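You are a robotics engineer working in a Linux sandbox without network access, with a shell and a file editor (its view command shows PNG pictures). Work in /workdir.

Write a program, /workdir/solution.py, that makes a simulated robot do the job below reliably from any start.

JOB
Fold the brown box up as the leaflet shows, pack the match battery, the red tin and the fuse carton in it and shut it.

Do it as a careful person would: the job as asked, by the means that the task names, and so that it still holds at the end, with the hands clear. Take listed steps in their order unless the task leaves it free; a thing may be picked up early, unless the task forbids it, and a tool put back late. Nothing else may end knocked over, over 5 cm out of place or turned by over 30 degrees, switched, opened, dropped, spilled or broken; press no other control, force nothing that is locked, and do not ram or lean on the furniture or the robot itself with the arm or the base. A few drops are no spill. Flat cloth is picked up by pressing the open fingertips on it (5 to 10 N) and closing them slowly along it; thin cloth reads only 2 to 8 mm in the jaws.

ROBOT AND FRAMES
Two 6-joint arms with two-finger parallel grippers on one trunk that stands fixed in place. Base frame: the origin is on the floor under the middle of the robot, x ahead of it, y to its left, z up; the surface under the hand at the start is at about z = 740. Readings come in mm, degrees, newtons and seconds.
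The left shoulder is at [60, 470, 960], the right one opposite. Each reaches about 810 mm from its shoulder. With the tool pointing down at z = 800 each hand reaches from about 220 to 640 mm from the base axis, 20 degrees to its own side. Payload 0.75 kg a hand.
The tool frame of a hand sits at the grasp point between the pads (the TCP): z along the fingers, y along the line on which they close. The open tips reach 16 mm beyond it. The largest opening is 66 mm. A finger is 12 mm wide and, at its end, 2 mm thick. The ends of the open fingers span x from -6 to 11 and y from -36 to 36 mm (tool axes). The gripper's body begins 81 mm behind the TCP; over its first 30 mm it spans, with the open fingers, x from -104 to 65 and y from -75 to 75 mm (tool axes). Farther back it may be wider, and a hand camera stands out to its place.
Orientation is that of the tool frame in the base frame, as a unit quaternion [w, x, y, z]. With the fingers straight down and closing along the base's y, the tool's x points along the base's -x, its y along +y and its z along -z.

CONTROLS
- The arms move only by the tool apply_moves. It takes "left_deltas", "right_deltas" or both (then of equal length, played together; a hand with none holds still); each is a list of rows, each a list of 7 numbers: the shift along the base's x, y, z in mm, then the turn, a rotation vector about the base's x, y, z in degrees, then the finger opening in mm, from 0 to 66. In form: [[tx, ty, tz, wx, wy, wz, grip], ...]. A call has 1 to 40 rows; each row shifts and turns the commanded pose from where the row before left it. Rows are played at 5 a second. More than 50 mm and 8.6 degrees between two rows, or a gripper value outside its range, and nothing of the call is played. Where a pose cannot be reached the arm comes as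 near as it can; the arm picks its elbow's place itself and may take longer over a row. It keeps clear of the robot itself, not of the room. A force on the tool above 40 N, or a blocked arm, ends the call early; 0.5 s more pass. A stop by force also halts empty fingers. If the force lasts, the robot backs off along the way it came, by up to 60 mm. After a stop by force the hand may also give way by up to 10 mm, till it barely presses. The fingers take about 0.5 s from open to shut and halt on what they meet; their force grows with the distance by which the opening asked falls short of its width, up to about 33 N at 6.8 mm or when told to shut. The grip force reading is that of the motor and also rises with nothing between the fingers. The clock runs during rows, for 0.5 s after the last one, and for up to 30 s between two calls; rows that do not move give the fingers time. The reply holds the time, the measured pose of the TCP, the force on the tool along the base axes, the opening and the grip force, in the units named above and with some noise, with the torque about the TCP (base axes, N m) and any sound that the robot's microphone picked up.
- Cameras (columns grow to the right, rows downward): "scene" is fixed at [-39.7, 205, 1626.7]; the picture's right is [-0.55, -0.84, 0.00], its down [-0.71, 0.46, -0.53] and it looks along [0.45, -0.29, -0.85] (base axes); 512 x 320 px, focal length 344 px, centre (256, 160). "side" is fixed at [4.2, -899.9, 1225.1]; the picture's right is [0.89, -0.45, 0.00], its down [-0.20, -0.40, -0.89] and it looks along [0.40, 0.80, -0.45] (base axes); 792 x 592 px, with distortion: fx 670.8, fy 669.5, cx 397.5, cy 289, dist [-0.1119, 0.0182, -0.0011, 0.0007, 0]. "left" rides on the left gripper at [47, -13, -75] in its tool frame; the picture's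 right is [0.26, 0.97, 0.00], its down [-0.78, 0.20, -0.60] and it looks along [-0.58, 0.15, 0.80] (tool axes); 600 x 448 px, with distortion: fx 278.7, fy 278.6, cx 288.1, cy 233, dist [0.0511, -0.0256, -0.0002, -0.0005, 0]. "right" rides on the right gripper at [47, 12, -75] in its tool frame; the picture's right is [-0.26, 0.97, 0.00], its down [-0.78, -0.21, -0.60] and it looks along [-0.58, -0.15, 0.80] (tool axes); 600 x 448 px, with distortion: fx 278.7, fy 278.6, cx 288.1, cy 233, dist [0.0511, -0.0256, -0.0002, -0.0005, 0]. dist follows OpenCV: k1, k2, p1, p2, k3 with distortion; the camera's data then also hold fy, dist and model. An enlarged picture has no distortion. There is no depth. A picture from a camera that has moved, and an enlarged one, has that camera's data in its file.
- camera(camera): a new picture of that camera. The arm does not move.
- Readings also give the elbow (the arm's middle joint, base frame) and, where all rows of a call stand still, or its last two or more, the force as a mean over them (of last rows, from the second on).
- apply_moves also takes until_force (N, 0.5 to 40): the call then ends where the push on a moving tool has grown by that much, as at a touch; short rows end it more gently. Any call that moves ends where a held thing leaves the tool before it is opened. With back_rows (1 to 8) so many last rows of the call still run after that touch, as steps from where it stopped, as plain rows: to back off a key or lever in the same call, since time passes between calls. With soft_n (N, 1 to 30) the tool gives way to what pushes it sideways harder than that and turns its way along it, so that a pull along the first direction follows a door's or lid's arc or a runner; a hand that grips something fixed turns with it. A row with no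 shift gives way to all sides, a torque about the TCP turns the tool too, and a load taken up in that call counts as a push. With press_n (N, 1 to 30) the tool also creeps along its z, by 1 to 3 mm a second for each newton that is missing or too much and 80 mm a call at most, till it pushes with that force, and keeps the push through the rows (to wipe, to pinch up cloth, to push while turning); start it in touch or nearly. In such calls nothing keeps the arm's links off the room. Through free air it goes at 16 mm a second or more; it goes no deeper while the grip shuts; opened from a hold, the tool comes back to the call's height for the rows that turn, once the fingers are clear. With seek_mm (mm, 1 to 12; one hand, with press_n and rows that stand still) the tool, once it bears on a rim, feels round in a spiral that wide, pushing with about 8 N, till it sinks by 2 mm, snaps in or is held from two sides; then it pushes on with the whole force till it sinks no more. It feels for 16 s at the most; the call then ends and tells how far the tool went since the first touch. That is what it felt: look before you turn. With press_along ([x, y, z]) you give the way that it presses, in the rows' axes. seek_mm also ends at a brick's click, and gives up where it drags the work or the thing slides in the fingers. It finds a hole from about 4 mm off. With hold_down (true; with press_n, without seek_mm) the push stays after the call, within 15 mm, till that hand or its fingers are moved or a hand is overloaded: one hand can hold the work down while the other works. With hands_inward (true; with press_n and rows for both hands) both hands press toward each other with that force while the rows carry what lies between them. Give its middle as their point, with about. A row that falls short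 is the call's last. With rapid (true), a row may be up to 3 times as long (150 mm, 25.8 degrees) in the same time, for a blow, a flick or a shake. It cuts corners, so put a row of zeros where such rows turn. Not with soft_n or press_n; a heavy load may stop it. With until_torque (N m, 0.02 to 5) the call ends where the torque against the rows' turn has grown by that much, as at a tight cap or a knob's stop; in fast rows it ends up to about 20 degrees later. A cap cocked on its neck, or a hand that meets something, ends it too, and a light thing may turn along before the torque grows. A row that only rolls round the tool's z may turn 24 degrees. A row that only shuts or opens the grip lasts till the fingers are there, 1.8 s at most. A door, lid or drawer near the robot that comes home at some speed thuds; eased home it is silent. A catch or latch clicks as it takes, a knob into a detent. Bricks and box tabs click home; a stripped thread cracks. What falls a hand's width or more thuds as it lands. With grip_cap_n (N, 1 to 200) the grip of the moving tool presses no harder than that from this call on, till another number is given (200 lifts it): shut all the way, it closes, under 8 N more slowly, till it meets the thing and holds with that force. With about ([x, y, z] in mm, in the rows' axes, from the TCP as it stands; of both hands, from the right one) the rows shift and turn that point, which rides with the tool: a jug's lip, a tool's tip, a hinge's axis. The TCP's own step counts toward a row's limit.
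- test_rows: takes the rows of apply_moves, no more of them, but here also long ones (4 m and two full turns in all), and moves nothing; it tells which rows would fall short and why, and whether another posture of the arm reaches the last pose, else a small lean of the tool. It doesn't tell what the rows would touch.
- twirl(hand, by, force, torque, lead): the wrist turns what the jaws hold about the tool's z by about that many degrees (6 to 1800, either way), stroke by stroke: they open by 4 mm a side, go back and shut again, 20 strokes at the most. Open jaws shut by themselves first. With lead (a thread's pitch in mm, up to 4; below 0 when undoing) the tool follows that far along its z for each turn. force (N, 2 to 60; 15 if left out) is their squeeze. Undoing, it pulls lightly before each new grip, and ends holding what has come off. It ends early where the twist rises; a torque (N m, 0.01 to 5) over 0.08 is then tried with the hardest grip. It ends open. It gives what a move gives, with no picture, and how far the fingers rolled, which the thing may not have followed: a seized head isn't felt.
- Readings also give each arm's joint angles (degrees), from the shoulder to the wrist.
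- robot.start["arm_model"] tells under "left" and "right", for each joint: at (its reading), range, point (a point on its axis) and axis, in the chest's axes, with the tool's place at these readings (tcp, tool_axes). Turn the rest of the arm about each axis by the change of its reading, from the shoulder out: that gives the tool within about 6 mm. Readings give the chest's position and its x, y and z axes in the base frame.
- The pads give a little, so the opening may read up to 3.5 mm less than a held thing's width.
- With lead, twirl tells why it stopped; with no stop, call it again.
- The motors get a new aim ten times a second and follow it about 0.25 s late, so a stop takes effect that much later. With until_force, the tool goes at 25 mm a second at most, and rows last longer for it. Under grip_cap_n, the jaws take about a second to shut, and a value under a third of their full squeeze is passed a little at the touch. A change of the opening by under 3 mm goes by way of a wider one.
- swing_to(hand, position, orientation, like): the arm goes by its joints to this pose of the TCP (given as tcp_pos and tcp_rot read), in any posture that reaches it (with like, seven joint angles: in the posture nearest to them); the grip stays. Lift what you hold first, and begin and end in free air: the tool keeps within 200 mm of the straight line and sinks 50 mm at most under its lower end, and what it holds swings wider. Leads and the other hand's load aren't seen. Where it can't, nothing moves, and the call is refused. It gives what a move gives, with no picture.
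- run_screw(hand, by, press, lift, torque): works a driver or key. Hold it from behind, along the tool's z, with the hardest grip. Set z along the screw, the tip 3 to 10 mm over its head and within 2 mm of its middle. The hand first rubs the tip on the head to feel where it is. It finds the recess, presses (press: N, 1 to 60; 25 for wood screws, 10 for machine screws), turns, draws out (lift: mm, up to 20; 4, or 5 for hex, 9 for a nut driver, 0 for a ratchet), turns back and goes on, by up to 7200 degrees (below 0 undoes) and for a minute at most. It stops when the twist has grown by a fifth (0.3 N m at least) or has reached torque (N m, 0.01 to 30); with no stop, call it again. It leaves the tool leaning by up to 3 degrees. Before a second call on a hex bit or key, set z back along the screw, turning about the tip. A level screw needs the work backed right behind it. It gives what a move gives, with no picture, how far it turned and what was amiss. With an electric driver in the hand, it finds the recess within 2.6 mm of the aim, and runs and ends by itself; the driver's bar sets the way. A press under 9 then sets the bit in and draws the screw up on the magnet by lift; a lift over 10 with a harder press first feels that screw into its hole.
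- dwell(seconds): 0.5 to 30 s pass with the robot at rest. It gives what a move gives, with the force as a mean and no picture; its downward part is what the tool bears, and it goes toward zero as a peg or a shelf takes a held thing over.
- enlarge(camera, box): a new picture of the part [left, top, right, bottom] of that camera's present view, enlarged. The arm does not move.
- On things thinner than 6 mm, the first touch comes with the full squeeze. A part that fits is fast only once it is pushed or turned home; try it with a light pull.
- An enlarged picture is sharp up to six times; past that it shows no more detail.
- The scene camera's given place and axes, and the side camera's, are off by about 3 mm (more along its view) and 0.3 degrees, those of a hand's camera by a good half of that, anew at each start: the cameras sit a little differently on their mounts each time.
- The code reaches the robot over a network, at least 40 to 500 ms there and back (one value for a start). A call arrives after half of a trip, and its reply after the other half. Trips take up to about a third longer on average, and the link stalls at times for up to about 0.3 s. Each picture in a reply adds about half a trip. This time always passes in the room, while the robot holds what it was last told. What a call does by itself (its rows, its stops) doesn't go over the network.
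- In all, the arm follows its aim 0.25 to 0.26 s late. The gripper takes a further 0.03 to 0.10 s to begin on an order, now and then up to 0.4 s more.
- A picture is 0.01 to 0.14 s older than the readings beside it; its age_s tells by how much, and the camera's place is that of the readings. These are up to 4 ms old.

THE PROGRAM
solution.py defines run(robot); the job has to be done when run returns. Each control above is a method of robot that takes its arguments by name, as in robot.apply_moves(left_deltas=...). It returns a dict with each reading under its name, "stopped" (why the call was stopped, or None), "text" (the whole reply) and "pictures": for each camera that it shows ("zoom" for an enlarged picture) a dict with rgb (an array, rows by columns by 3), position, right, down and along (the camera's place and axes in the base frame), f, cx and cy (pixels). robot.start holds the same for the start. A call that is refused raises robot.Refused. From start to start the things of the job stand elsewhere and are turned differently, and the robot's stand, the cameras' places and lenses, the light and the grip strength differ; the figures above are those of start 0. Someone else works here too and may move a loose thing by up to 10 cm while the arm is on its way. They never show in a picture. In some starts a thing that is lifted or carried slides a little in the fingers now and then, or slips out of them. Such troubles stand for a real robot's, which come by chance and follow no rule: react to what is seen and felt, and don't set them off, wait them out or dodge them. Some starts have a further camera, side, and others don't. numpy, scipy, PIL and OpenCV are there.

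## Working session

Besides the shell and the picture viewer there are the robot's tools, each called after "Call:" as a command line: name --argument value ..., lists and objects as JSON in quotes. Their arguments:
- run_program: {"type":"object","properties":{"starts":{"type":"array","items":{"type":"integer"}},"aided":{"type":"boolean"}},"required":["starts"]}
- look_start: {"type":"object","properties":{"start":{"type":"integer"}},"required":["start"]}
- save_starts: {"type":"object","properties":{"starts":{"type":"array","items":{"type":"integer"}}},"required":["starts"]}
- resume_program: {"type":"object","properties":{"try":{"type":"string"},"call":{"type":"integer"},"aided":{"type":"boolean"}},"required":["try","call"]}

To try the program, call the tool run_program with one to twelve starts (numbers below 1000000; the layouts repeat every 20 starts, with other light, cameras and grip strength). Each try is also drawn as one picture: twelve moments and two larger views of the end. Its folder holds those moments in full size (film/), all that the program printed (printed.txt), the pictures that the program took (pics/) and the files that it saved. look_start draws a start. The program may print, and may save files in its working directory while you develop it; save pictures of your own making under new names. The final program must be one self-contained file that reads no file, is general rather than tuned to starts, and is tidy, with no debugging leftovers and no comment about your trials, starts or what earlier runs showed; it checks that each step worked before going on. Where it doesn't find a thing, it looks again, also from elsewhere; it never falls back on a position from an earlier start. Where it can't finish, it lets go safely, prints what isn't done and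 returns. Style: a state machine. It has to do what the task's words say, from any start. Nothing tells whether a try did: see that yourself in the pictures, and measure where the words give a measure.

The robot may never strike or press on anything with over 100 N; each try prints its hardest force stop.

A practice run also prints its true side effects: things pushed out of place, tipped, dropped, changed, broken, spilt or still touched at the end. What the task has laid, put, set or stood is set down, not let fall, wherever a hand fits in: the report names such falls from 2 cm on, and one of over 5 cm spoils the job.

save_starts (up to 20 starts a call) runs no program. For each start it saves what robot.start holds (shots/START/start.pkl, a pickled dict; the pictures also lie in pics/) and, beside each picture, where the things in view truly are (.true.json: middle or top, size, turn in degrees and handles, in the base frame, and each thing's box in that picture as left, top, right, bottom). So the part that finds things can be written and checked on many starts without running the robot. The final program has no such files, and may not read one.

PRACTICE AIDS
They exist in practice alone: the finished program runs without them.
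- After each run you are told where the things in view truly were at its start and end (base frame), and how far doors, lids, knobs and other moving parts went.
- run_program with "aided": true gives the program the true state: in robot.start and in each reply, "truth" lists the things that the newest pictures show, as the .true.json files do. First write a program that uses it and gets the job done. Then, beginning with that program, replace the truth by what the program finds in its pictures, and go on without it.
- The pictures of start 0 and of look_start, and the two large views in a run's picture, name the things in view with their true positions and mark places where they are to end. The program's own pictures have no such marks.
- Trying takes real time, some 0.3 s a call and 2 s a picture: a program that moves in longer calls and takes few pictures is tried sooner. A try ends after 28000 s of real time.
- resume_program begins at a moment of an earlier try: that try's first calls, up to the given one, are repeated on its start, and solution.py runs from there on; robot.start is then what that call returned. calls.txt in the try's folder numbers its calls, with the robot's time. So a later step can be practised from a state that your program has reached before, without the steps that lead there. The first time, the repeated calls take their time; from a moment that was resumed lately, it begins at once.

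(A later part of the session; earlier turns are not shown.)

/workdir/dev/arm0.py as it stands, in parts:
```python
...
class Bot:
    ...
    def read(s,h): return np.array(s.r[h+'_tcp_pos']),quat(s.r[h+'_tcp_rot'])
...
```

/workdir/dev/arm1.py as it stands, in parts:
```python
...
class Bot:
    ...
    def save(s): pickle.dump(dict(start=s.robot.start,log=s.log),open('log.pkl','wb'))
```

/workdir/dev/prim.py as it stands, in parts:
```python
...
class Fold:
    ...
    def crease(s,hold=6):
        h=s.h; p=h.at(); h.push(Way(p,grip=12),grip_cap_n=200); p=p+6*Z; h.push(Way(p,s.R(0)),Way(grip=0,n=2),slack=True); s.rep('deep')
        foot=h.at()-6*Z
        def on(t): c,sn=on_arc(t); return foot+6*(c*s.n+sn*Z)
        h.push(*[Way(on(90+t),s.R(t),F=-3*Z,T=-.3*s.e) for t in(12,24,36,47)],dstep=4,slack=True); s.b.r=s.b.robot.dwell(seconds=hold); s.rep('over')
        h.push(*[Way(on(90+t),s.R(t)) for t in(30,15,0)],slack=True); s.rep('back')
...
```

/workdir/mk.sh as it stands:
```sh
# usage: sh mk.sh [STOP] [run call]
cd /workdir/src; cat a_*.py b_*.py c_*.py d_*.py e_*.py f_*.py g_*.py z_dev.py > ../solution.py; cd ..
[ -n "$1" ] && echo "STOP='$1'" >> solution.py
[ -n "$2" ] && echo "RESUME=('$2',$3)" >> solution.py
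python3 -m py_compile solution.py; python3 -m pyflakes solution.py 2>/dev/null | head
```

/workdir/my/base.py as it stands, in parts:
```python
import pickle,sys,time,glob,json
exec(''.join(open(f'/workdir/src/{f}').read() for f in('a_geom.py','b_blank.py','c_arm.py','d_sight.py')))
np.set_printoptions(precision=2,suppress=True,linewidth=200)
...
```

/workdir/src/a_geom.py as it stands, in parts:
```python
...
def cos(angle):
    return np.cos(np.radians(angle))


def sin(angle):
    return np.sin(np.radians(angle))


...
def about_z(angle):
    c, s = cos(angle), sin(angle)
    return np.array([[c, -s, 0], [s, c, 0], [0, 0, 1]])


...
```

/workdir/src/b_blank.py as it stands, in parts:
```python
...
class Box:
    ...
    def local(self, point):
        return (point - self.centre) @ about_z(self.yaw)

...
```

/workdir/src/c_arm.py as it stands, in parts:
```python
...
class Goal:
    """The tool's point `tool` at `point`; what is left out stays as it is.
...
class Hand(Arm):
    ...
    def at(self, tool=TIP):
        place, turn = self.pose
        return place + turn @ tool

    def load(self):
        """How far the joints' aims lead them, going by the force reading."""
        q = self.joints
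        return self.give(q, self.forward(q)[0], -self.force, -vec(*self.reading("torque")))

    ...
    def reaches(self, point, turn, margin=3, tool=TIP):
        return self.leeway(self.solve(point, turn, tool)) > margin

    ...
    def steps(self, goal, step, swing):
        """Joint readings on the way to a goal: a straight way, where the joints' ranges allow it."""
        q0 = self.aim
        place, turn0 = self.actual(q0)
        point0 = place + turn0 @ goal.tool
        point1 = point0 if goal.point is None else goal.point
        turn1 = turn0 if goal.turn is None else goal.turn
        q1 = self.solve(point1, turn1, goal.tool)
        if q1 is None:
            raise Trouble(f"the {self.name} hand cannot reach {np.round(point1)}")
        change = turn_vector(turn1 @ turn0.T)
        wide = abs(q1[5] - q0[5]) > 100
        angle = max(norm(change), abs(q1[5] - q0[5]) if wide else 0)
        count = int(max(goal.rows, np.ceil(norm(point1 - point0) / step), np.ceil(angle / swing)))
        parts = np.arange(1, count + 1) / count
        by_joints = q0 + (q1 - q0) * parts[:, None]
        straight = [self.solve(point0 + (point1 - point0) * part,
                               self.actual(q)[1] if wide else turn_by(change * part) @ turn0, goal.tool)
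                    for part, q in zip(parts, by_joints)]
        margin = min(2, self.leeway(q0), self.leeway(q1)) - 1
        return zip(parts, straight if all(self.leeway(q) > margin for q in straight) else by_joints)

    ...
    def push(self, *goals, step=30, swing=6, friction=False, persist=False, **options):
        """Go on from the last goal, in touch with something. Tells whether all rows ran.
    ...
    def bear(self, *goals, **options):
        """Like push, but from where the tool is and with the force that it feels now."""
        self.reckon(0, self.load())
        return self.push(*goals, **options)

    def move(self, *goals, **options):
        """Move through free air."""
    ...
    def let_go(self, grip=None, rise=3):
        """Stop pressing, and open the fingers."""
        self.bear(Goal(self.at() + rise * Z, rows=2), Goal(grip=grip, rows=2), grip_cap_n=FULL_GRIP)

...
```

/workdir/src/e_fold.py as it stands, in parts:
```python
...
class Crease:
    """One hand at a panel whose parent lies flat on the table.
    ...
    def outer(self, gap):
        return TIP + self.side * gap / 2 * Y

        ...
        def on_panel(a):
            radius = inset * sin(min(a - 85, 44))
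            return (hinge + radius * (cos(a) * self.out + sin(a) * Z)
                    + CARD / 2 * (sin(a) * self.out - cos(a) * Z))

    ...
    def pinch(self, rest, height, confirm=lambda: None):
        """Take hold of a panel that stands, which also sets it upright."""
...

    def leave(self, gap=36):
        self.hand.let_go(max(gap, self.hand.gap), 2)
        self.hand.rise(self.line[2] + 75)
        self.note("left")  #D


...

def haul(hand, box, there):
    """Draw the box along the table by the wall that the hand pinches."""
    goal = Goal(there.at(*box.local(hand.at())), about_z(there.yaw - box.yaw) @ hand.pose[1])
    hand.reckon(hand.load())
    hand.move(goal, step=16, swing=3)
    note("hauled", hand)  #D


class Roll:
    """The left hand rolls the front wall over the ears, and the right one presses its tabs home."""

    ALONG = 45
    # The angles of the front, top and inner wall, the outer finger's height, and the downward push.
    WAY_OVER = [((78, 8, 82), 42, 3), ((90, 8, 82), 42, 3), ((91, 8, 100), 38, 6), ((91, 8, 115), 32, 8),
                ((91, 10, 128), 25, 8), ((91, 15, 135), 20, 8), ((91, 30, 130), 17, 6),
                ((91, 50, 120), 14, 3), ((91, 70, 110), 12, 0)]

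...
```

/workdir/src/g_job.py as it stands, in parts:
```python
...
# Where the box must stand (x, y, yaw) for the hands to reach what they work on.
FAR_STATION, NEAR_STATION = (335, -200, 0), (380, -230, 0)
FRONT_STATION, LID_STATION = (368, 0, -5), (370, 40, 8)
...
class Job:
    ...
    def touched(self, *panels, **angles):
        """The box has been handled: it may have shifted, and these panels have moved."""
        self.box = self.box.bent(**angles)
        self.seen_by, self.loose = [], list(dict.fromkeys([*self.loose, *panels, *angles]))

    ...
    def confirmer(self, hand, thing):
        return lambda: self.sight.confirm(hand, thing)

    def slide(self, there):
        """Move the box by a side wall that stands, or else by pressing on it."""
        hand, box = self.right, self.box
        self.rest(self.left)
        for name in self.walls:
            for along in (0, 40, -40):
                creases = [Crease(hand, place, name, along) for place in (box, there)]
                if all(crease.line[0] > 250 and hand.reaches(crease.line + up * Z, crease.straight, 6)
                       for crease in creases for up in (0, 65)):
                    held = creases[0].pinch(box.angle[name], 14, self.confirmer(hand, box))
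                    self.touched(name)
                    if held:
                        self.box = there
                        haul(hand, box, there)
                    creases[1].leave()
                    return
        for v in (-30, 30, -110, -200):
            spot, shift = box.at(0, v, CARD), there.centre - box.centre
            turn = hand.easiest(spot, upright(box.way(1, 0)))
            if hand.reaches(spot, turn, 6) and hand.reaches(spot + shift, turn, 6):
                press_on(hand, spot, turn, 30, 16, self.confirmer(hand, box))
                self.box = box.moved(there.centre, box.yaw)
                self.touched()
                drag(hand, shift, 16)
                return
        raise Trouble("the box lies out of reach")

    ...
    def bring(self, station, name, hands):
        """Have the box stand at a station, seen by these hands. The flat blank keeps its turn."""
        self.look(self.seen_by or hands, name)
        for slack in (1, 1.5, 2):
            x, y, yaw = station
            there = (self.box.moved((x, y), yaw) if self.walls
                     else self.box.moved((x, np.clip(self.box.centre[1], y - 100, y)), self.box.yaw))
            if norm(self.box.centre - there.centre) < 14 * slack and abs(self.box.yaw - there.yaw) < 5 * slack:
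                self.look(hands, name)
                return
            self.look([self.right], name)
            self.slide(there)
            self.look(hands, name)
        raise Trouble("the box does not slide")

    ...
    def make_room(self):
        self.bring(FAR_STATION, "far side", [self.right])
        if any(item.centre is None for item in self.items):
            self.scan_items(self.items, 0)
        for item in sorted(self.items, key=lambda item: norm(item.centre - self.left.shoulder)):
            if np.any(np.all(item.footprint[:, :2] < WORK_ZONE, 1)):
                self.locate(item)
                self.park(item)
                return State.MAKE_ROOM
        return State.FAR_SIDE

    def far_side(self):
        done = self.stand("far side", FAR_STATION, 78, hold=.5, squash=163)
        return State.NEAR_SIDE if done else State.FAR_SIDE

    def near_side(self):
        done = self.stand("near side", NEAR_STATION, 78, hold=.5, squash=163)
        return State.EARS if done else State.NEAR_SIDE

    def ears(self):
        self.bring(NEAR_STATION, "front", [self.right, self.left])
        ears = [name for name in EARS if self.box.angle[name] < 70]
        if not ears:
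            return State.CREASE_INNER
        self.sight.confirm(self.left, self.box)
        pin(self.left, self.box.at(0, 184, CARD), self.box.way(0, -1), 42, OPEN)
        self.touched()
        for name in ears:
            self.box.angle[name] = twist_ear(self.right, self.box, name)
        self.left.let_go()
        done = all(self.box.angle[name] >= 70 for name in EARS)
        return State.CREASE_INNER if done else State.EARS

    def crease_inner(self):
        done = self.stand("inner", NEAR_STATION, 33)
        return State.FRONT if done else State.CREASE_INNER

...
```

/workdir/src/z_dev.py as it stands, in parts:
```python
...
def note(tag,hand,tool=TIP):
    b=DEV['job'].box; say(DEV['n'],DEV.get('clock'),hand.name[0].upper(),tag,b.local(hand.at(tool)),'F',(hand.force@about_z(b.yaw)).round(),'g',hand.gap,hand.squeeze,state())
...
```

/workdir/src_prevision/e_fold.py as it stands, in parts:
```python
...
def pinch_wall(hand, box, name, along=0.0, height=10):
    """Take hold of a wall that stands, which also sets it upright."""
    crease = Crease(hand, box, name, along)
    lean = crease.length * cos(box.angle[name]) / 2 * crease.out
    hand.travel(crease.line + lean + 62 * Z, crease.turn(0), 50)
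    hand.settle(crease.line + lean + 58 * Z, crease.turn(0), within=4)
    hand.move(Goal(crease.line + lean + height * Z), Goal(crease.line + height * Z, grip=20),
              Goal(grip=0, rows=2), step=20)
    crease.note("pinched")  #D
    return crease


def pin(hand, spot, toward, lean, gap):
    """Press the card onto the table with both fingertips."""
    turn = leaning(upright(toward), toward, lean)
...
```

```bash
cd /workdir && grep -H "squashed\| left in" runs/0[3-6]*/dbg.txt | cut -c1-190 | tail -32; python3 - <<'E'
import glob,json
for f in glob.glob('/workdir/shots/14/pics/*.true.json'):
    d=json.load(open(f)); d=d if isinstance(d,list) else d.get('things',d)
    for t in d:
        if 'leaf' in t['name']: print(f,t)
E
```

```text
runs/049_start15/dbg.txt:7 178.3 left in [-21.1   0.1  76.1] out [16.8 76.1] phi 0 F [-1.  2. -5.] g 35.9 0.1 near side 85.7  375 -222 0
runs/049_start15/dbg.txt:60 282.4 left in [-16.2   6.1  68.3] out [21.5 69.2] phi 1 F [ 0. -0. -4.] g 35.8 0.0 near side 86.2  345 -37 6
runs/050_start15/dbg.txt:31 340.2 left in [-2.9  0.8 69. ] out [35.2 69. ] phi 0 F [-1.  0. -4.] g 36.1 0.0 inner 41.1  349 -53 6
runs/059_start15/dbg.txt:22 434.9 left in [-6.3 -4.3 57.8] out [20.7 84.4] phi 45 F [ 5.  3. -6.] g 35.9 0.1 far wing 16.6  369 -34 5
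runs/059_start15/dbg.txt:35 471.4 left in [-5.7  6.2 59.6] out [18.7 88. ] phi 49 F [ 5.  3. -6.] g 35.5 0.0 far wing 74.4  303 -83 22
runs/059_start15/dbg.txt:56 521.9 squashed 137 in [-42.2   6.   -0.7] out [-20.6  16.9] phi 39 F [ 1. -0. 12.] g 25.8 0.1 far wing 138.4  298 -84 17
runs/059_start15/dbg.txt:57 523.8 squashed 144 in [-41.1   6.2  -0.8] out [-21.8  14.9] phi 39 F [ 5.  0. 14.] g 22.8 0.0 far wing 141.7  298 -84 17
runs/059_start15/dbg.txt:58 525.3 squashed 150 in [-35.    6.9  -0.7] out [-22.3   9.5] phi 39 F [-0. -1. 13.] g 14.2 0.1 far wing 155.3  297 -84 16
runs/059_start15/dbg.txt:59 526.4 squashed 155 in [-35.    6.8  -1. ] out [-21.9   9.4] phi 39 F [-5. -1. 22.] g 14.7 0.0 far wing 155.2  297 -84 16
runs/059_start15/dbg.txt:60 527.4 squashed 160 in [-35.4   7.2  -1.1] out [-22.4   9.4] phi 39 F [-7. -1. 26.] g 14.8 0.0 far wing 154.9  298 -84 16
runs/059_start15/dbg.txt:64 533.4 left in [-26.8   8.4  57.3] out [ 8.9 75.8] phi 27 F [ 1. -1. -5.] g 38.2 0.1 far wing 89.3  295 -85 14
runs/059_start15/dbg.txt:79 549.6 left in [17.9 11.  71. ] out [54.9 76.9] phi 9 F [ 1.  0. -4.] g 35.5 0.0 near wing 1.1  295 -85 14
runs/059_start15/dbg.txt:94 565.4 left in [23.4 14.6 71.9] out [60.6 78.7] phi 10 F [-0.  0. -4.] g 35.9 0.1 near wing 1.1  295 -85 14
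runs/059_start15/dbg.txt:109 580.5 left in [22.3 13.  71.6] out [60.  77.2] phi 8 F [-0.  1. -4.] g 36.1 0.1 near wing 1.1  295 -85 14
runs/060_start15/dbg.txt:8 550.8 left in [-13.5   6.3  66.5] out [24.2 68. ] phi 2 F [-1. -1. -5.] g 36.4 0.1 front 89.6  384 -8 3
runs/060_start15/dbg.txt:24 576.6 left in [ 2.5 -0.6 71. ] out [39.9 75.5] phi 7 F [ 1.  0. -5.] g 35.7 0.1 near wing 0.2  385 -8 4
runs/060_start15/dbg.txt:55 632.8 squashed in [-36.9   4.4  -0.3] out [-25.5   9.4] phi 40 F [ 8.  3. 26.] g 13.0 0.1 near wing 158.7  368 -14 3
runs/060_start15/dbg.txt:58 636.2 left in [-22.3   6.   56. ] out [ 6.  81.7] phi 42 F [-1. -1. -4.] g 36.3 0.1 near wing 87.9  378 -8 5
runs/060_start15/dbg.txt:93 697.3 left in [-23.3   4.5  79. ] out [14.3 78.7] phi -0 F [ 0. -0. -5.] g 35.6 0.1 flap 70.6  378 -20 5
runs/061_start15/dbg.txt:8 715.4 left in [-26.1 -40.8  77.5] out [11.6 77.2] phi -0 F [-0.  1. -4.] g 35.9 0.0 near side 89.6  365 32 -1
runs/068_start13/dbg.txt:141 250.7   squashed in [-36.7   5.2] out [-22.   17.7] phi 41 F [ 2. -2. 23.] g 17.3 7.9 fbe:-14 fs:143 ffe:-14 | 332 -276 2
runs/068_start13/dbg.txt:144 255.4   left in [-41.8  58.5] out [-0.3 82.5] phi 30 F [ 0. -0. -4.] g 46.0 0.0 fs:80 | 315 -278 3
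runs/068_start13/dbg.txt:157 273.7   left in [-29.4  66.3] out [ 8.7 65. ] phi -2 F [-0.  1. -4.] g 36.1 0.1 fs:80 | 376 -230 0
runs/068_start13/dbg.txt:176 295.8   left in [14.1 70.5] out [51.9 76.7] phi 9 F [-1.  0. -5.] g 36.3 0.1  | 375 -231 0
runs/068_start13/dbg.txt:195 318.6   left in [13.8 69.2] out [51.6 75.6] phi 10 F [ 1. -0. -4.] g 36.3 0.1  | 375 -231 0
runs/068_start13/dbg.txt:214 340.4   left in [15.1 71.9] out [51.9 78.6] phi 10 F [-0.  1. -4.] g 35.4 0.1  | 374 -232 0
runs/068_start9/dbg.txt:102 180.2   squashed in [-25.7   5.1] out [-10.6  17.8] phi 40 F [ 2.  0. 25.] g 17.7 8.5 fbe:-13 fs:143 ffe:-13 | 355 -196 -30
runs/068_start9/dbg.txt:105 183.9   left in [-29.7  56.8] out [-0.9 81.3] phi 40 F [-0. -0. -4.] g 35.8 0.1 fs:80 | 338 -185 -28
runs/068_start9/dbg.txt:117 203.4   left in [-25.7  64.7] out [12.  63.3] phi -2 F [ 1.  0. -4.] g 35.7 0.2 fs:80 | 386 -223 0
runs/068_start9/dbg.txt:136 227.0   left in [-2.2 68.6] out [34.3 79.5] phi 17 F [ 0.  1. -4.] g 36.1 0.1  | 379 -222 1
runs/068_start9/dbg.txt:155 249.8   left in [16.6 70. ] out [54.2 76.7] phi 10 F [ 0. -1. -4.] g 36.2 0.1  | 379 -223 1
runs/068_start9/dbg.txt:174 272.4   left in [10.3 72.4] out [47.6 78.3] phi 9 F [-0.  0. -4.] g 35.7 0.1  | 378 -223 1
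/workdir/shots/14/pics/000_side.true.json {'name': 'leaflet', 'centre': [632.0, -68.0, 873.0], 'size': [420.0, 193.0, 265.0], 'yaw': -94.0, 'tilt': 0, 'foot_top_z': [740.0, 1005.0], 'box': [495, 44, 751, 340]}
/workdir/shots/14/pics/000_scene.true.json {'name': 'leaflet', 'centre': [632.0, -68.0, 873.0], 'size': [420.0, 193.0, 265.0], 'yaw': -94.0, 'tilt': 0, 'foot_top_z': [740.0, 1005.0], 'box': [279, 141, 411, 301]}
/workdir/shots/14/pics/000_right.true.json {'name': 'leaflet', 'centre': [632.0, -68.0, 873.0], 'size': [420.0, 193.0, 265.0], 'yaw': -94.0, 'tilt': 0, 'foot_top_z': [740.0, 1005.0], 'box': [169, 225, 485, 445]}
/workdir/shots/14/pics/000_left.true.json {'name': 'leaflet', 'centre': [632.0, -68.0, 873.0], 'size': [420.0, 193.0, 265.0], 'yaw': -94.0, 'tilt': 0, 'foot_top_z': [740.0, 1005.0], 'box': [-35, 145, 213, 455]}
```

```bash
cd /workdir && ls shots/14/pics; python3 -c "
from PIL import Image
import glob
fs=sorted(glob.glob('shots/14/pics/*scene*.png')+glob.glob('shots/14/pics/*side*.png')+glob.glob('shots/3/pics/*side*.png')); print(fs)
ims=[Image.open(f).convert('RGB') for f in fs]
W=sum(i.width for i in ims);H=max(i.height for i in ims);s=Image.new('RGB',(W,H));x=0
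for i in ims: s.paste(i,(x,0));x+=i.width
s.save('my/a.png')"
```

```text
000_left.json
000_left.png
000_left.true.json
000_right.json
000_right.png
000_right.true.json
000_scene.json
000_scene.png
000_scene.true.json
000_side.json
000_side.png
000_side.true.json
['shots/14/pics/000_scene.png', 'shots/14/pics/000_side.png', 'shots/3/pics/000_side.png']
```

View /workdir/my/a.png

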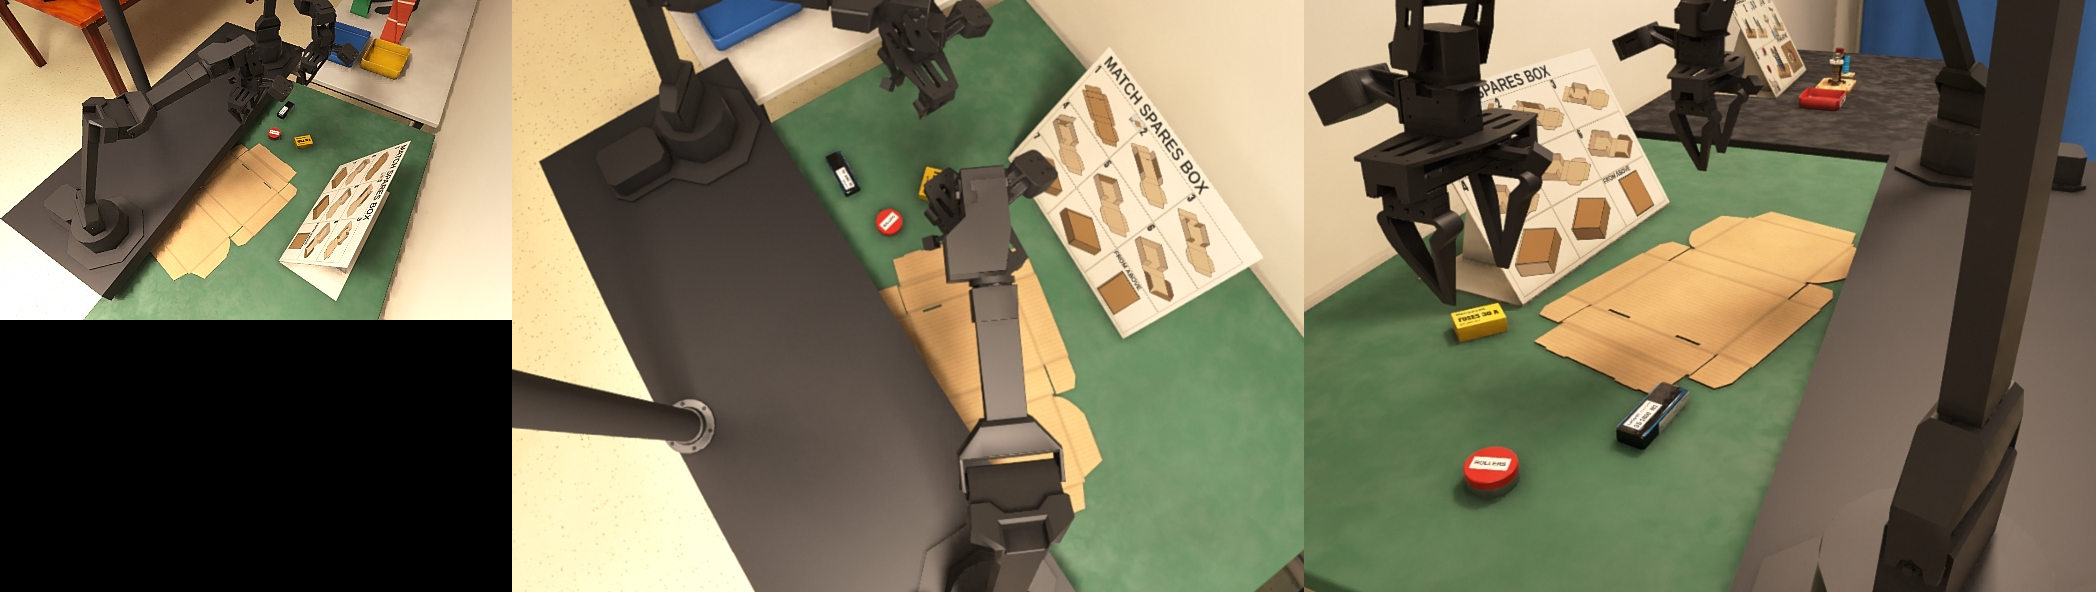

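```bash
cd /workdir && grep -l "side" runs/04[3-9]*/dbg.txt; cut -c1-170 runs/048_start15/dbg.txt | head -50; grep -n "def squash" -A42 src_prevision/e_fold.py | head -60
```

```text
runs/043_start15/dbg.txt
runs/044_start15/dbg.txt
runs/045_start15/dbg.txt
runs/047_start15/dbg.txt
runs/049_start15/dbg.txt
5 180.6 pinned [ -0.6 185.8   9.4] F [ 0.4 -2.4 17. ] g 66.0 0.2 ns:86 nfe:-8 nbe:-9 fs:84 ffe:-4 fbe:-4 | 397 -155 0
near back ear -1 198.80827878445163 134.98288706746118
8 184.9 held [-104.3 -129.1   27.9] F [-1.3 -2.1  2.7] g 1.8 32.7 ns:89 nfe:-8 nbe:-3 fs:84 ffe:-4 fbe:-4 | 397 -154 0
9 187.4 twisted [ -70.3 -116.2   30.1] F [-3.6 -3.3  1.1] g 1.8 32.6 ns:91 nfe:-8 nbe:43 front:-2 top:1 fs:84 inner:1 ffe:-4 fbe:-4 | 397 -154 0
10 189.4 twisted [-56.4 -82.9  30.7] F [-4.3 -4.6  0.6] g 1.9 33.2 ns:90 nfe:-8 nbe:90 front:-1 back:-1 fs:84 inner:1 ffe:-4 fbe:-4 | 397 -154 0
11 191.4 twisted [-70.3 -50.8  31.4] F [-3.7 -3.4 -0.5] g 1.9 32.7 ns:89 nfe:-8 nbe:134 front:-2 back:-1 fs:84 inner:1 ffe:-4 fbe:-4 | 397 -154 0
12 192.9 twisted [-84.6 -41.   30.6] F [ 4.7  5.3 -5.3] g 1.8 32.8 ns:90 nfe:-8 nbe:156 front:-2 fs:84 inner:1 ffe:-4 fbe:-4 | 397 -154 0
14 196.5 let go [-59.  -82.5  72.6] F [-0.3 -0.7 -4.8] g 21.7 0.1 ns:86 nfe:-8 nbe:80 fs:84 ffe:-4 fbe:-4 | 396 -154 0
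far back ear 1 98.77386700143569 279.3368235774956
18 204.2 held [ 104.2 -127.    34.2] F [ 6.3  2.  -0.3] g 1.8 33.0 ns:86 nfe:-8 nbe:80 fs:89 ffe:-3 fbe:-2 | 396 -154 0
19 206.3 twisted [  69.7 -114.1   34.7] F [ 7.4  4.3 -1.1] g 1.8 33.0 ns:86 nfe:-8 nbe:80 fs:90 ffe:-3 fbe:45 | 396 -154 0
20 208.5 twisted [ 55.9 -81.7  34.3] F [-9.2 -3.8  7.8] g 1.8 33.2 ns:86 nfe:-8 nbe:80 fs:90 ffe:-3 fbe:90 | 397 -154 0
21 210.5 twisted [ 68.  -49.   33.4] F [-7.2 -2.9 10.3] g 1.8 32.9 ns:86 nfe:-8 nbe:80 fs:92 ffe:-3 fbe:135 | 397 -154 0
22 212.0 twisted [ 83.6 -38.9  33.7] F [-12.2  -3.2  15.2] g 1.8 32.5 ns:86 nfe:-8 nbe:80 fs:92 ffe:-3 fbe:158 | 397 -154 0
24 215.8 let go [ 58.2 -95.5  62.8] F [ 0.2 -0.4 -4.4] g 21.8 0.1 ns:86 nfe:-8 nbe:80 fs:84 ffe:-3 fbe:82 | 399 -154 1
133:    def squash(self, angle):
134-        """From astride the upright panel, stand the inner tip well inside and press the panel over."""
135-        hand, inset, wide = self.hand, self.length + 2, self.inner(OPEN)
136-        foot = vec(*hand.at()[:2], self.line[2])
137-        spot = foot - inset * self.out
138-        hand.bear(Goal(foot + 7 * Z, self.turn(0), rows=2), Goal(grip=OPEN, rows=3),
139-                  grip_cap_n=FULL_GRIP)
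140-        hand.move(Goal(spot + 6 * Z, self.turn(2), tool=wide, rows=2))
141-        hand.push(Goal(spot, tool=wide), Goal(force=-18 * Z, tool=wide, rows=2))
142-        self.note("wide")  #D
143-        anchor = self.anchor
144-        hinge = anchor + (inset - 2) * self.out - CARD / 2 * Z
145-
146-        def on_panel(a):
147-            radius = inset * sin(min(a - 85, 44))
148-            return (hinge + radius * (cos(a) * self.out + sin(a) * Z)
149-                    + CARD / 2 * (sin(a) * self.out - cos(a) * Z))
150-
151-        def anchored(a):
152-            span = on_panel(a) - anchor
153-            gap = norm(span) - 2
154-            return Goal(anchor, self.turn(max(2, atan2(span[2], span @ self.out))), gap, -18 * Z,
155-                        tool=self.inner(gap))
156-
157-        hand.bear(Goal(anchor, None, 58, -18 * Z, tool=self.inner(58)),
158-                  *[anchored(a) for a in (95, 110, 120, 130)], swing=4, persist=True)
159-        self.note("130")  #D
160-        hinge = hinge + hand.at(self.outer(hand.gap)) - on_panel(130)
161-        hand.push(*[Goal(on_panel(a), self.turn(40), np.interp(a, (137, 150), (28, 15)), -18 * Z,
162-                         tool=self.outer(np.interp(a, (137, 150), (28, 15))), rows=2)
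163-                    for a in np.linspace(137, angle, 5)], persist=True)
164-        self.note("squashed")  #D
165-        hand.push(Goal(on_panel(135), self.turn(42), 30, -8 * Z, tool=self.outer(30), rows=3),
166-                  *[anchored(a) for a in (115, 95)],
167-                  Goal(anchor, self.turn(2), OPEN, -8 * Z, tool=wide, rows=2), persist=True)
168-        self.note("back")  #D
169-
170-    def pinch(self):
171-        """From astride the upright panel to a pinch on it."""
172-        hand = self.hand
173-        hand.reckon(hand.load())
174-        hand.move(Goal(self.line + 10 * Z, self.turn(0), 30), Goal(grip=0, rows=2))
175-        self.note("pinched")  #D
```

```bash
cd /workdir && cut -c1-150 runs/045_start15/dbg.txt | head -60; sed -n 1,12p runs/044_start15/dbg.txt | cut -c1-150;  grep -n "def squash" -A30 runs/045_start15/solution.py 2>/dev/null | head -40; ls runs/045_start15
```

```text
7 178.7 ear landed [-82.7 -56.2   3.5] F [ 2.3  1.4 15. ] g 62.3 0.0 ns:86 nfe:-9 nbe:-9 fs:84 ffe:-4 fbe:-4 | 397 -154 0
8 185.7 sweep [-93.4 -76.9   4.1] F [-3.4 -7.5 18.7] g 6.5 6.7 ns:86 nfe:39 nbe:83 fs:83 ffe:-4 fbe:-4 | 319 -103 54
9 188.1 sweep [-88.9 -54.    3.7] F [ 6.6  4.5 14. ] g 45.7 2.1 ns:85 nfe:22 nbe:42 fs:83 ffe:-4 fbe:-4 | 335 -109 50
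11 190.2 ear left [-98.3 -74.6  79.7] F [-0.3  0.2 -4.6] g 45.1 0.0 ns:85 nfe:22 nbe:42 fs:83 ffe:-4 fbe:-4 | 335 -109 50
   >> stopped in row 14 (right hand): the arm was blocked (arm near the robot's body); the commanded pose is now the measured one
   >> right hand out of reach, approached as far as the arm can: row 1 (row 1: the arm would meet the robot's body; short by 11.0 mm and 1.0 degrees)
   >> right hand out of reach, approached as far as the arm can: row 1 (row 1: the arm would meet the robot's body; short by 20.0 mm and 2.0 degrees)
   >> right hand out of reach, approached as far as the arm can: row 1 (row 1: the arm would meet the robot's body; short by 19.0 mm and 1.0 degrees)
   >> right hand out of reach, approached as far as the arm can: row 1 (row 1: the arm would meet the robot's body; short by 20.0 mm and 2.0 degrees)
   >> right hand out of reach, approached as far as the arm can: row 1 (row 1: the arm would meet the robot's body; short by 24.0 mm and 1.0 degrees)
   >> right hand out of reach, approached as far as the arm can: row 1 (row 1: the arm would meet the robot's body; short by 26.0 mm and 1.0 degrees)
   >> right hand out of reach, approached as far as the arm can: row 1 (row 1: the arm would meet the robot's body; short by 27.0 mm and 1.0 degrees)
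   >> right hand out of reach, approached as far as the arm can: row 1 (row 1: the arm would meet the robot's body; short by 25.0 mm and 1.0 degrees)
   >> right hand out of reach, approached as far as the arm can: row 1 (row 1: the arm would meet the robot's body; short by 24.0 mm and 0.0 degrees)
22 201.4 ear landed [-80.4  52.5  73.1] F [0.6 0.  1.2] g 63.3 0.2 ns:85 nfe:21 nbe:42 fs:83 ffe:-3 fbe:-4 | 335 -109 50
   >> right hand out of reach, approached as far as the arm can: row 1 (row 1: the arm would meet the robot's body; short by 2.0 mm and 4.0 degrees)
23 202.2 sweep [-80.3  52.4  72.9] F [ 0.6 -0.4  2.1] g 63.3 0.0 ns:84 nfe:21 nbe:42 fs:83 ffe:-3 fbe:-4 | 335 -109 50
24 208.7 sweep [-88.8  47.   62.4] F [-4.7 -0.7  1.9] g 46.0 0.0 ns:84 nfe:21 nbe:42 fs:83 ffe:-3 fbe:-4 | 335 -109 50
26 210.5 ear left [-90.2  69.7  74.9] F [-0.2 -0.1 -4.9] g 46.0 0.1 ns:84 nfe:21 nbe:42 fs:83 ffe:-3 fbe:-4 | 335 -109 50
35 219.3 ear landed [79.1 55.8  3.3] F [-0.7 -0.4 18.5] g 63.9 1.9 ns:84 nfe:21 nbe:42 fs:83 ffe:-3 fbe:-4 | 336 -109 50
36 226.4 sweep [82.8 68.6  3.8] F [-12.4   2.4  18. ] g 4.3 0.1 ns:84 nfe:17 nbe:42 top:1 fs:76 ffe:126 fbe:-4 | 347 -117 59
37 228.8 sweep [80.5 61.6  4.1] F [12.7 -2.4 15.5] g 45.5 1.8 ns:84 nfe:17 nbe:42 top:1 fs:75 ffe:69 fbe:-4 | 352 -116 58
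39 230.9 ear left [78.4 84.  72.6] F [ 0.9  0.2 -3.7] g 45.2 0.0 ns:84 nfe:17 nbe:42 top:1 fs:75 ffe:65 fbe:-4 | 352 -116 58
49 240.7 ear landed [ 80.5 -57.1   2.5] F [ 7.1 -1.8 15.6] g 62.2 0.1 ns:84 nfe:17 nbe:42 top:1 fs:75 ffe:65 fbe:-4 | 352 -116 58
50 247.8 sweep [ 75.6 -62.6   3.2] F [-6.5 -1.8 13. ] g 5.2 1.3 ns:84 nfe:17 nbe:42 fs:83 ffe:65 fbe:122 | 352 -107 52
51 250.5 sweep [ 73.5 -56.9   3.4] F [ 8.6  2.  15.2] g 46.0 1.2 ns:84 nfe:17 nbe:42 fs:81 ffe:65 fbe:70 | 351 -100 52
53 252.6 ear left [ 71.  -80.3  69.5] F [-0.2 -0.1 -4.8] g 45.9 0.1 ns:84 nfe:17 nbe:42 fs:80 ffe:65 fbe:63 | 348 -101 52
58 260.3 pinched in [-2.4  0.8 15.7] out [ 1.4 15.8] phi 1 F [10. -0.  0.] g 1.8 32.6 far side 90.5  349 -101 52
60 262.9 left in [-13.4   0.6  74.3] out [24.1 75.8] phi 2 F [ 0.  0. -4.] g 35.6 0.1 far side 84.6  350 -100 52
64 271.8 pinched in [-2.1 -2.5  9.4] out [1.4 9.4] phi 0 F [3. 1. 2.] g 1.5 33.2 near side 89.6  352 -98 52
67 278.5 left in [-10.3  12.9  68.5] out [16.7 69.4] phi 3 F [-0. -0. -4.] g 35.6 0.0 near side 86.0  337 -34 8
75 288.1 table in [-10.9   0.6   6.7] out [56.7 -0.1] phi -6 F [ 0. -0. 10.] g 66.0 0.1 inner 0.5  337 -34 8
77 290.6 landed in [-9.1  0.9  2.4] out [59.   2.3] phi -0 F [ 2.  1. 13.] g 66.1 0.0 inner 0.5  337 -33 8
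78 292.3 bite in [-2.9  0.6  2.6] out [49.   0.5] phi -2 F [-2. -1. 16.] g 50.0 10.7 inner 0.2  336 -32 8
79 293.3 roll in [-2.9  0.5  2.5] out [49.  -0.1] phi -3 F [ 1. -0. 24.] g 50.0 10.4 inner 0.2  336 -32 8
80 294.4 roll in [-2.9  0.5  2.3] out [48.8  1.1] phi -1 F [ 7.  1. 19.] g 49.8 16.5 inner 1.7  336 -32 8
81 296.2 roll in [-2.   0.9  2.3] out [49.2  8.4] phi 7 F [ 4. -1. 22.] g 49.6 15.0 inner 8.9  336 -33 8
82 299.4 roll in [0.7 1.  2.2] out [45.7 20.5] phi 22 F [11. -0. 29.] g 46.6 17.9 inner 21.4  336 -33 8
83 301.8 roll in [1.2 1.6 2.2] out [33.3 37.7] phi 48 F [ 9.  3. 26.] g 45.8 19.4 inner 47.5  336 -33 8
84 302.8 spread in [0.2 2.2 2. ] out [38.2 45.2] phi 49 F [-11.  -4.  18.] g 55.5 0.0 inner 18.7  336 -31 8
85 305.4 roll in [-0.4  1.2  2.5] out [58.4  2.1] phi -0 F [-2. -2. 10.] g 56.9 0.1 inner 18.4  336 -31 8
86 306.5 spread in [-0.4  0.9  2.1] out [46.2  1.7] phi -0 F [11.  5. 20.] g 44.6 19.0 inner 18.3  335 -27 8
87 310.6 roll in [-0.   1.8  2.7] out [29.  36.7] phi 49 F [ 4.  1. 23.] g 42.7 15.7 inner 64.9  335 -27 8
88 312.2 spread in [-3.6  2.2  1.9] out [33.8 45.5] phi 49 F [-13.  -4.  12.] g 55.4 0.1 inner 29.9  335 -26 8
89 315.0 roll in [-4.6  1.2  2.5] out [54.2  1.4] phi -1 F [-3. -3.  9.] g 56.8 0.1 inner 29.9  335 -26 8
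   >> stopped in row 5 (left hand): the force on the tool passed its limit at 40 N (the readings are from after the stop); the commanded pose is now t
90 316.5 spread in [3.1 0.8 6.3] out [38.7  5.2] phi -2 F [-1. -0. -2.] g 33.6 1.5 inner 36.4  336 -30 7
91 318.0 pinch in [8.7 0.5 8.8] out [39.3  7.8] phi -2 F [ 1. -0. 16.] g 28.7 20.4 inner 34.1  337 -34 7
92 321.7 roll in [ 0.5  2.1 12.6] out [21.  34.4] phi 47 F [ 4.  1. 20.] g 27.9 17.0 inner 82.2  337 -34 7
93 323.1 spread in [-0.6  0.9  2.3] out [38.1 45.8] phi 48 F [-12.  -5.   5.] g 56.2 0.0 inner 38.7  334 -29 8
94 325.8 roll in [-0.7  0.   2.7] out [57.5  1.8] phi -1 F [-2. -0.  9.] g 56.3 0.0 inner 37.7  334 -29 8
95 328.1 spread in [-2.   1.2  3.2] out [2.  3.1] phi -1 F [ 6.  2. 10.] g 2.0 32.1 inner 80.1  337 -26 8
96 329.1 pinch in [-2.   1.2  3.2] out [2.  3.1] phi -1 F [ 4.  2. 10.] g 2.0 31.7 inner 80.2  337 -26 8
98 332.0 left in [-5.5  3.  70.4] out [32.4 70.2] phi -0 F [-1.  0. -4.] g 35.9 0.0 inner 42.3  338 -39 8
102 336.5 pinned [ -0.6 -38.    5.4] F [-2.  -3.8 17.8] g 23.6 0.1 ns:86 nfe:17 nbe:41 top:1 fs:84 inner:42 ffe:64 fbe:62 | 338 -39 8
104 339.5 behind [  0.8 197.6  26.2] F [-2.4  1.8  3.3] g 0.0 25.4 ns:86 nfe:17 nbe:41 top:1 fs:84 inner:42 ffe:64 fbe:62 | 338 -39 8
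105 345.8 roll [ 5.1 70.8 76.7] F [-1.2  5.3  9.6] g 47.8 1.5 ns:28 nfe:95 nbe:41 front:72 top:9 fs:72 inner:74 ffe:83 fbe:62 | 340 -40 8
106 347.0 roll [ 4.9 72.3 74.5] F [ 1.2  0.8 18.2] g 48.9 3.5 ns:26 nfe:96 nbe:41 front:70 top:9 fs:72 inner:79 ffe:82 fbe:62 | 340 -40 8
107 348.2 roll [ 5.1 71.4 73.4] F [ 1.1  2.5 21.4] g 49.0 4.3 ns:26 nfe:98 nbe:41 front:70 top:9 fs:72 inner:80 ffe:82 fbe:62 | 340 -40 8
108 349.5 roll [ 5.  69.5 72.7] F [ 0.2  2.7 20.9] g 48.6 4.2 ns:26 nfe:100 nbe:41 front:72 top:9 fs:72 inner:80 ffe:84 fbe:62 | 340 -40 8
4 116.5 wide in [-50.    2.9   0.4] out [18.   1.7] phi 1 F [-1. -1. 12.] g 66.1 0.3 near side 74.5  385 -135 -2
5 119.7 130 in [-47.5   3.4  -0.2] out [-20.7  25.3] phi 44 F [ 8.  6. 23.] g 35.0 0.1 near side 131.6  381 -135 -2
6 121.2 squashed 137 in [-47.    3.6   0.2] out [-23.   19.7] phi 39 F [-3. -6. 17.] g 28.9 3.7 near side 139.9  381 -135 -2
   >> stopped in row 2 (right hand): the held thing left the tool; the commanded pose is now the measured one
8 123.5 squashed 144 in [-40.4   4.    3.9] out [-22.1  19. ] phi 40 F [ 3. -1. 13.] g 21.7 4.2 near side 140.7  382 -135 -2
9 124.5 squashed 150 in [-37.    3.2   6.3] out [-22.8  18. ] phi 40 F [ 4.  1. 17.] g 16.4 5.1 near side 142.4  383 -136 -2
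10 125.5 squashed 155 in [-38.1   3.1   5. ] out [-23.3  17.2] phi 40 F [ 6.  5. 23.] g 17.1 8.0 near side 144.1  383 -136 -2
11 126.6 squashed 160 in [-38.8   3.3   3.9] out [-23.8  16.3] phi 40 F [ 8.  6. 25.] g 17.4 8.9 near side 145.8  383 -136 -2
12 127.6 squashed 165 in [-37.4   3.3   4.6] out [-24.3  15.6] phi 40 F [ 6.  5. 25.] g 15.1 8.5 near side 147.4  383 -136 -2
14 131.0 back in [-41.2   5.4   0.4] out [26.   2.7] phi 2 F [-2. -5.  5.] g 65.2 0.0 near side 85.6  392 -134 -3
16 133.7 left in [-41.9   4.7  73.1] out [25.5 75.6] phi 2 F [ 1. -0. -5.] g 65.4 0.1 near side 85.6  392 -134 -3
21 140.0 pinched in [ -3.7 -19.4  10.5] out [ 0.1 10.5] phi -0 F [9. 6. 0.] g 1.8 33.1 far side 89.5  393 -134 -3
587:    def squash(self, angle):
588-        """From astride the upright panel, stand the inner tip well inside and press the panel over."""
589-        hand, inset, wide = self.hand, self.length + 2, self.inner(OPEN)
590-        foot = vec(*hand.at()[:2], self.line[2])
591-        spot = foot - inset * self.out
592-        hand.bear(Goal(foot + 7 * Z, self.turn(0), rows=2), Goal(grip=OPEN, rows=3),
593-                  grip_cap_n=FULL_GRIP)
594-        hand.move(Goal(spot + 6 * Z, self.turn(2), tool=wide, rows=2))
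595-        hand.push(Goal(spot, tool=wide), Goal(force=-18 * Z, tool=wide, rows=2))
596-        self.note("wide")  #D
597-        anchor = self.anchor
598-        hinge = anchor + (inset - 2) * self.out - CARD / 2 * Z
599-
600-        def on_panel(a):
601-            radius = inset * sin(min(a - 85, 44))
602-            return (hinge + radius * (cos(a) * self.out + sin(a) * Z)
603-                    + CARD / 2 * (sin(a) * self.out - cos(a) * Z))
604-
605-        def anchored(a):
606-            span = on_panel(a) - anchor
607-            gap = norm(span) - 2
608-            return Goal(anchor, self.turn(max(2, atan2(span[2], span @ self.out))), gap, -18 * Z,
609-                        tool=self.inner(gap))
610-
611-        hand.bear(Goal(anchor, None, 58, -18 * Z, tool=self.inner(58)),
612-                  *[anchored(a) for a in (95, 110, 120, 130)], swing=4, persist=True)
613-        self.note("130")  #D
614-        hinge = hinge + hand.at(self.outer(hand.gap)) - on_panel(130)
615-        for a, gap in ((137, 28), (144, 21), (150, 15), (155, 15), (160, 15), (165, 12)):
616-            if a > angle: break
617-            hand.push(Goal(on_panel(a), self.turn(40), gap, -18 * Z, tool=self.outer(gap), rows=2), persist=True)
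calls.txt
dbg.txt
film
film.png
pics
printed.txt
solution.py
```

```bash
cd /workdir && cat > my/ed.py <<'E'
def sub(f,a,b):
    f='/workdir/src/'+f; s=open(f).read(); assert s.count(a)==1,(f,a,s.count(a)); open(f,'w').write(s.replace(a,b))
def cut(f,a,b,new):
    f='/workdir/src/'+f; s=open(f).read(); assert s.count(a)==1,(f,a,s.count(a)); i=s.index(a); j=s.index(b,i) if b else len(s); open(f,'w').write(s[:i]+new+s[j:])
E
python3 - <<'E'
exec(open('/workdir/my/ed.py').read())
sub('c_arm.py',"wide = abs(q1[5] - q0[5]) > 100","wide = min(abs(q1[5] - q0[5]), abs(q1[5] - q0[5] + q1[3] - q0[3])) > 100")
cut('e_fold.py','def haul(','class Roll','')
cut('e_fold.py','        hand.push(Goal(on_panel(135)','        self.note("back")  #D\n\n    def pinch','''        hand.bear(*[Goal(on_panel(a, 32), self.turn(roll), 16, tool=self.outer(16), rows=2)
                    for a, roll in ((135, 36), (115, 20), (95, 3))], persist=True)
''')
sub('e_fold.py','''        def on_panel(a):
            radius = inset * sin(min(a - 85, 44))
''','''        def on_panel(a, radius=None):
            radius = radius or inset * sin(min(a - 85, 44))
''')
sub('e_fold.py','''    def leave(self, gap=36):
        self.hand.let_go(max(gap, self.hand.gap), 2)''','''    def hauled(self, box, there, height):
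        """The goal for a pinch on this wall that draws the box to another place."""
        point = self.line + height * (cos(15) * Z - sin(15) * self.out)
        return Goal(there.at(*box.local(point)), about_z(there.yaw - box.yaw) @ self.turn(15))

    def leave(self):
        self.hand.let_go(max(44, self.hand.gap), 2)''')
cut('g_job.py','                creases = [Crease(hand, place','        for v in (-30, 30','''                crease = Crease(hand, box, name, along)
                goal = crease.hauled(box, there, 18)
                if all(point[0] > 250 and hand.reaches(point + up * Z, turn, 6) for up in (0, 60)
                       for point, turn in ((crease.line, crease.straight), (goal.point, goal.turn))):
                    held = crease.pinch(box.angle[name], 18, self.confirmer(hand, box))
                    self.touched(name)
                    if held:
                        self.box = there
                        hand.move(goal, step=16, swing=3)
                    crease.leave()
                    return
''')
sub('g_job.py',"FAR_STATION, NEAR_STATION = (335, -200, 0), (380, -230, 0)","FAR_STATION, NEAR_STATION, EAR_STATION = (335, -200, 0), (408, -230, 0), (375, -230, 0)")
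sub('g_job.py',"< 14 * slack","< 10 * slack")
sub('g_job.py','FAR_STATION, 78,','FAR_STATION, 74,')
sub('g_job.py','NEAR_STATION, 78,','NEAR_STATION, 74,')
sub('g_job.py','self.bring(NEAR_STATION, "front"','self.bring(EAR_STATION, "front"')
sub('g_job.py','"inner", NEAR_STATION','"inner", EAR_STATION')
sub('g_job.py',"        self.bring(FAR_STATION, \"far side\", [self.right])\n        if any(item.centre is None for item in self.items):\n","        if any(item.centre is None for item in self.items):\n            self.bring(FAR_STATION, \"far side\", [self.right])\n")
sub('z_dev.py',"CAP=3","CAP=2")
E
ls runs/068_start9/cp*; sh mk.sh FAR_WING 068_start9 110
```

```text
runs/068_start9/cp0000.pkl
runs/068_start9/cp0036.pkl
runs/068_start9/cp0069.pkl
runs/068_start9/cp0110.pkl
runs/068_start9/cp0140.pkl
runs/068_start9/cp0159.pkl
runs/068_start9/cp0178.pkl
```

Call:
resume_program --try "068_start9" --call 110 --aided true

```text
start 9: the program ran to its end; ended at 769 s after 265 calls; force stops 1, the hardest at 40 N; side effects: none; picture: runs/069_start9/film.png
truly, at the start (base frame, mm): brown box middle [422.0, -148.0, 741.0], turned 149.0 degrees; match battery middle [602.0, 150.0, 749.0], turned 8.0 degrees; brown box inside top [421.0, -149.0, 743.0], turned 149.0 degrees; red tin middle [600.0, 40.0, 751.0], turned 56.0 degrees; fuse carton middle [468.0, 115.0, 750.0], turned -58.0 degrees; brown box right back ear middle [256.0, -179.0, 741.0], turned to 0.0 degrees (shut 90.0, open 0.0); brown box back wall middle [364.0, -244.0, 741.0], turned to -0.0 degrees (shut 90.0, open 0.0); brown box right side middle [313.0, -83.0, 741.0], turned to 0.0 degrees (shut 90.0, open 0.0); brown box right lid wing middle [208.0, -279.0, 741.0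], turned to 0.0 degrees (shut 90.0, open 0.0); brown box right front ear middle [371.0, 14.0, 741.0], turned to -0.0 degrees (shut 90.0, open 0.0); brown box lid middle [309.0, -336.0, 741.0], turned to 0.0 degrees (shut 90.0, open 0.0); brown box left back ear middle [474.0, -309.0, 741.0], turned to 0.0 degrees (shut 90.0, open 0.0); brown box front wall middle [480.0, -52.0, 741.0], turned to -0.0 degrees (shut 90.0, open 0.0); brown box left side middle [531.0, -213.0, 741.0], turned to 0.0 degrees (shut 90.0, open 0.0); brown box left lid wing middle [408.0, -399.0, 741.0], turned to 0.0 degrees (shut 90.0, open 0.0); brown box wall top middle [495.0, -27.0, 741.0], turned to -0.0 degrees (shut 90.0, open 0.0)
truly, at the end (base frame, mm): brown box middle [384.0, -1.0, 741.0], turned 173.0 degrees; match battery middle [602.0, 150.0, 749.0], turned 8.0 degrees; brown box inside top [384.0, -3.0, 743.0], turned 173.0 degrees; red tin middle [600.0, 40.0, 751.0], turned 56.0 degrees; fuse carton middle [379.0, 272.0, 750.0], turned -1.0 degrees; brown box right front ear middle [319.0, 94.0, 771.0], turned to 83.6 degrees (shut 90.0, open 0.0); brown box right side middle [280.0, 11.0, 767.0], turned to 82.6 degrees (shut 90.0, open 0.0); brown box inner wall middle [401.0, 139.0, 778.0], turned to 83.0 degrees (shut 90.0, open 0.0); brown box left front ear middle [472.0, 75.0, 772.0], turned to 84.3 degrees (shut 90.0, open 0.0); brown box right back ear middle [297.0, -78.0, 770.0], turned to 83.3 degrees (shut 90.0, open 0.0); brown box left side middle [490.0, -14.0, 767.0], turned to 78.3 degrees (shut 90.0, open 0.0); brown box front wall middle [397.0, 110.0, 747.0], turned to 11.3 degrees (shut 90.0, open 0.0); brown box left back ear middle [452.0, -96.0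, 772.0], turned to 84.2 degrees (shut 90.0, open 0.0); brown box wall top middle [401.0, 138.0, 752.0], turned to 1.1 degrees (shut 90.0, open 0.0); brown box back wall middle [370.0, -113.0, 742.0], turned to 0.0 degrees (shut 90.0, open 0.0); brown box lid middle [358.0, -219.0, 742.0], turned to -0.0 degrees (shut 90.0, open 0.0)
truly, parts that move: brown box right back ear turns from 90 (shut) to 0 (open) degrees: 0 at the start, -20.5 to 161.5 on the way, 83.3 at the end; brown box back wall turns from 90 (shut) to 0 (open) degrees: -0 at the start, -1.6 to 0.8 on the way, 0 at the end; brown box right side turns from 90 (shut) to 0 (open) degrees: 0 at the start, 0 to 146.4 on the way, 82.6 at the end; brown box right lid wing turns from 90 (shut) to 0 (open) degrees: 0 at the start, 0 to 0.1 on the way, 0.1 at the end; brown box right front ear turns from 90 (shut) to 0 (open) degrees: -0 at the start, -20.4 to 160.4 on the way, 83.6 at the end; brown box lid turns from 90 (shut) to 0 (open) degrees: 0 at the start, -0.7 to 0.3 on the way, -0 at the end; brown box left back ear turns from 90 (shut) to 0 (open) degrees: 0 at the start, -13.1 to 163 on the way, 84.2 at the end; brown box front wall turns from 90 (shut) to 0 (open) degrees: -0 at the start, -3.9 to 44.9 on the way, 11.3 at the end
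```

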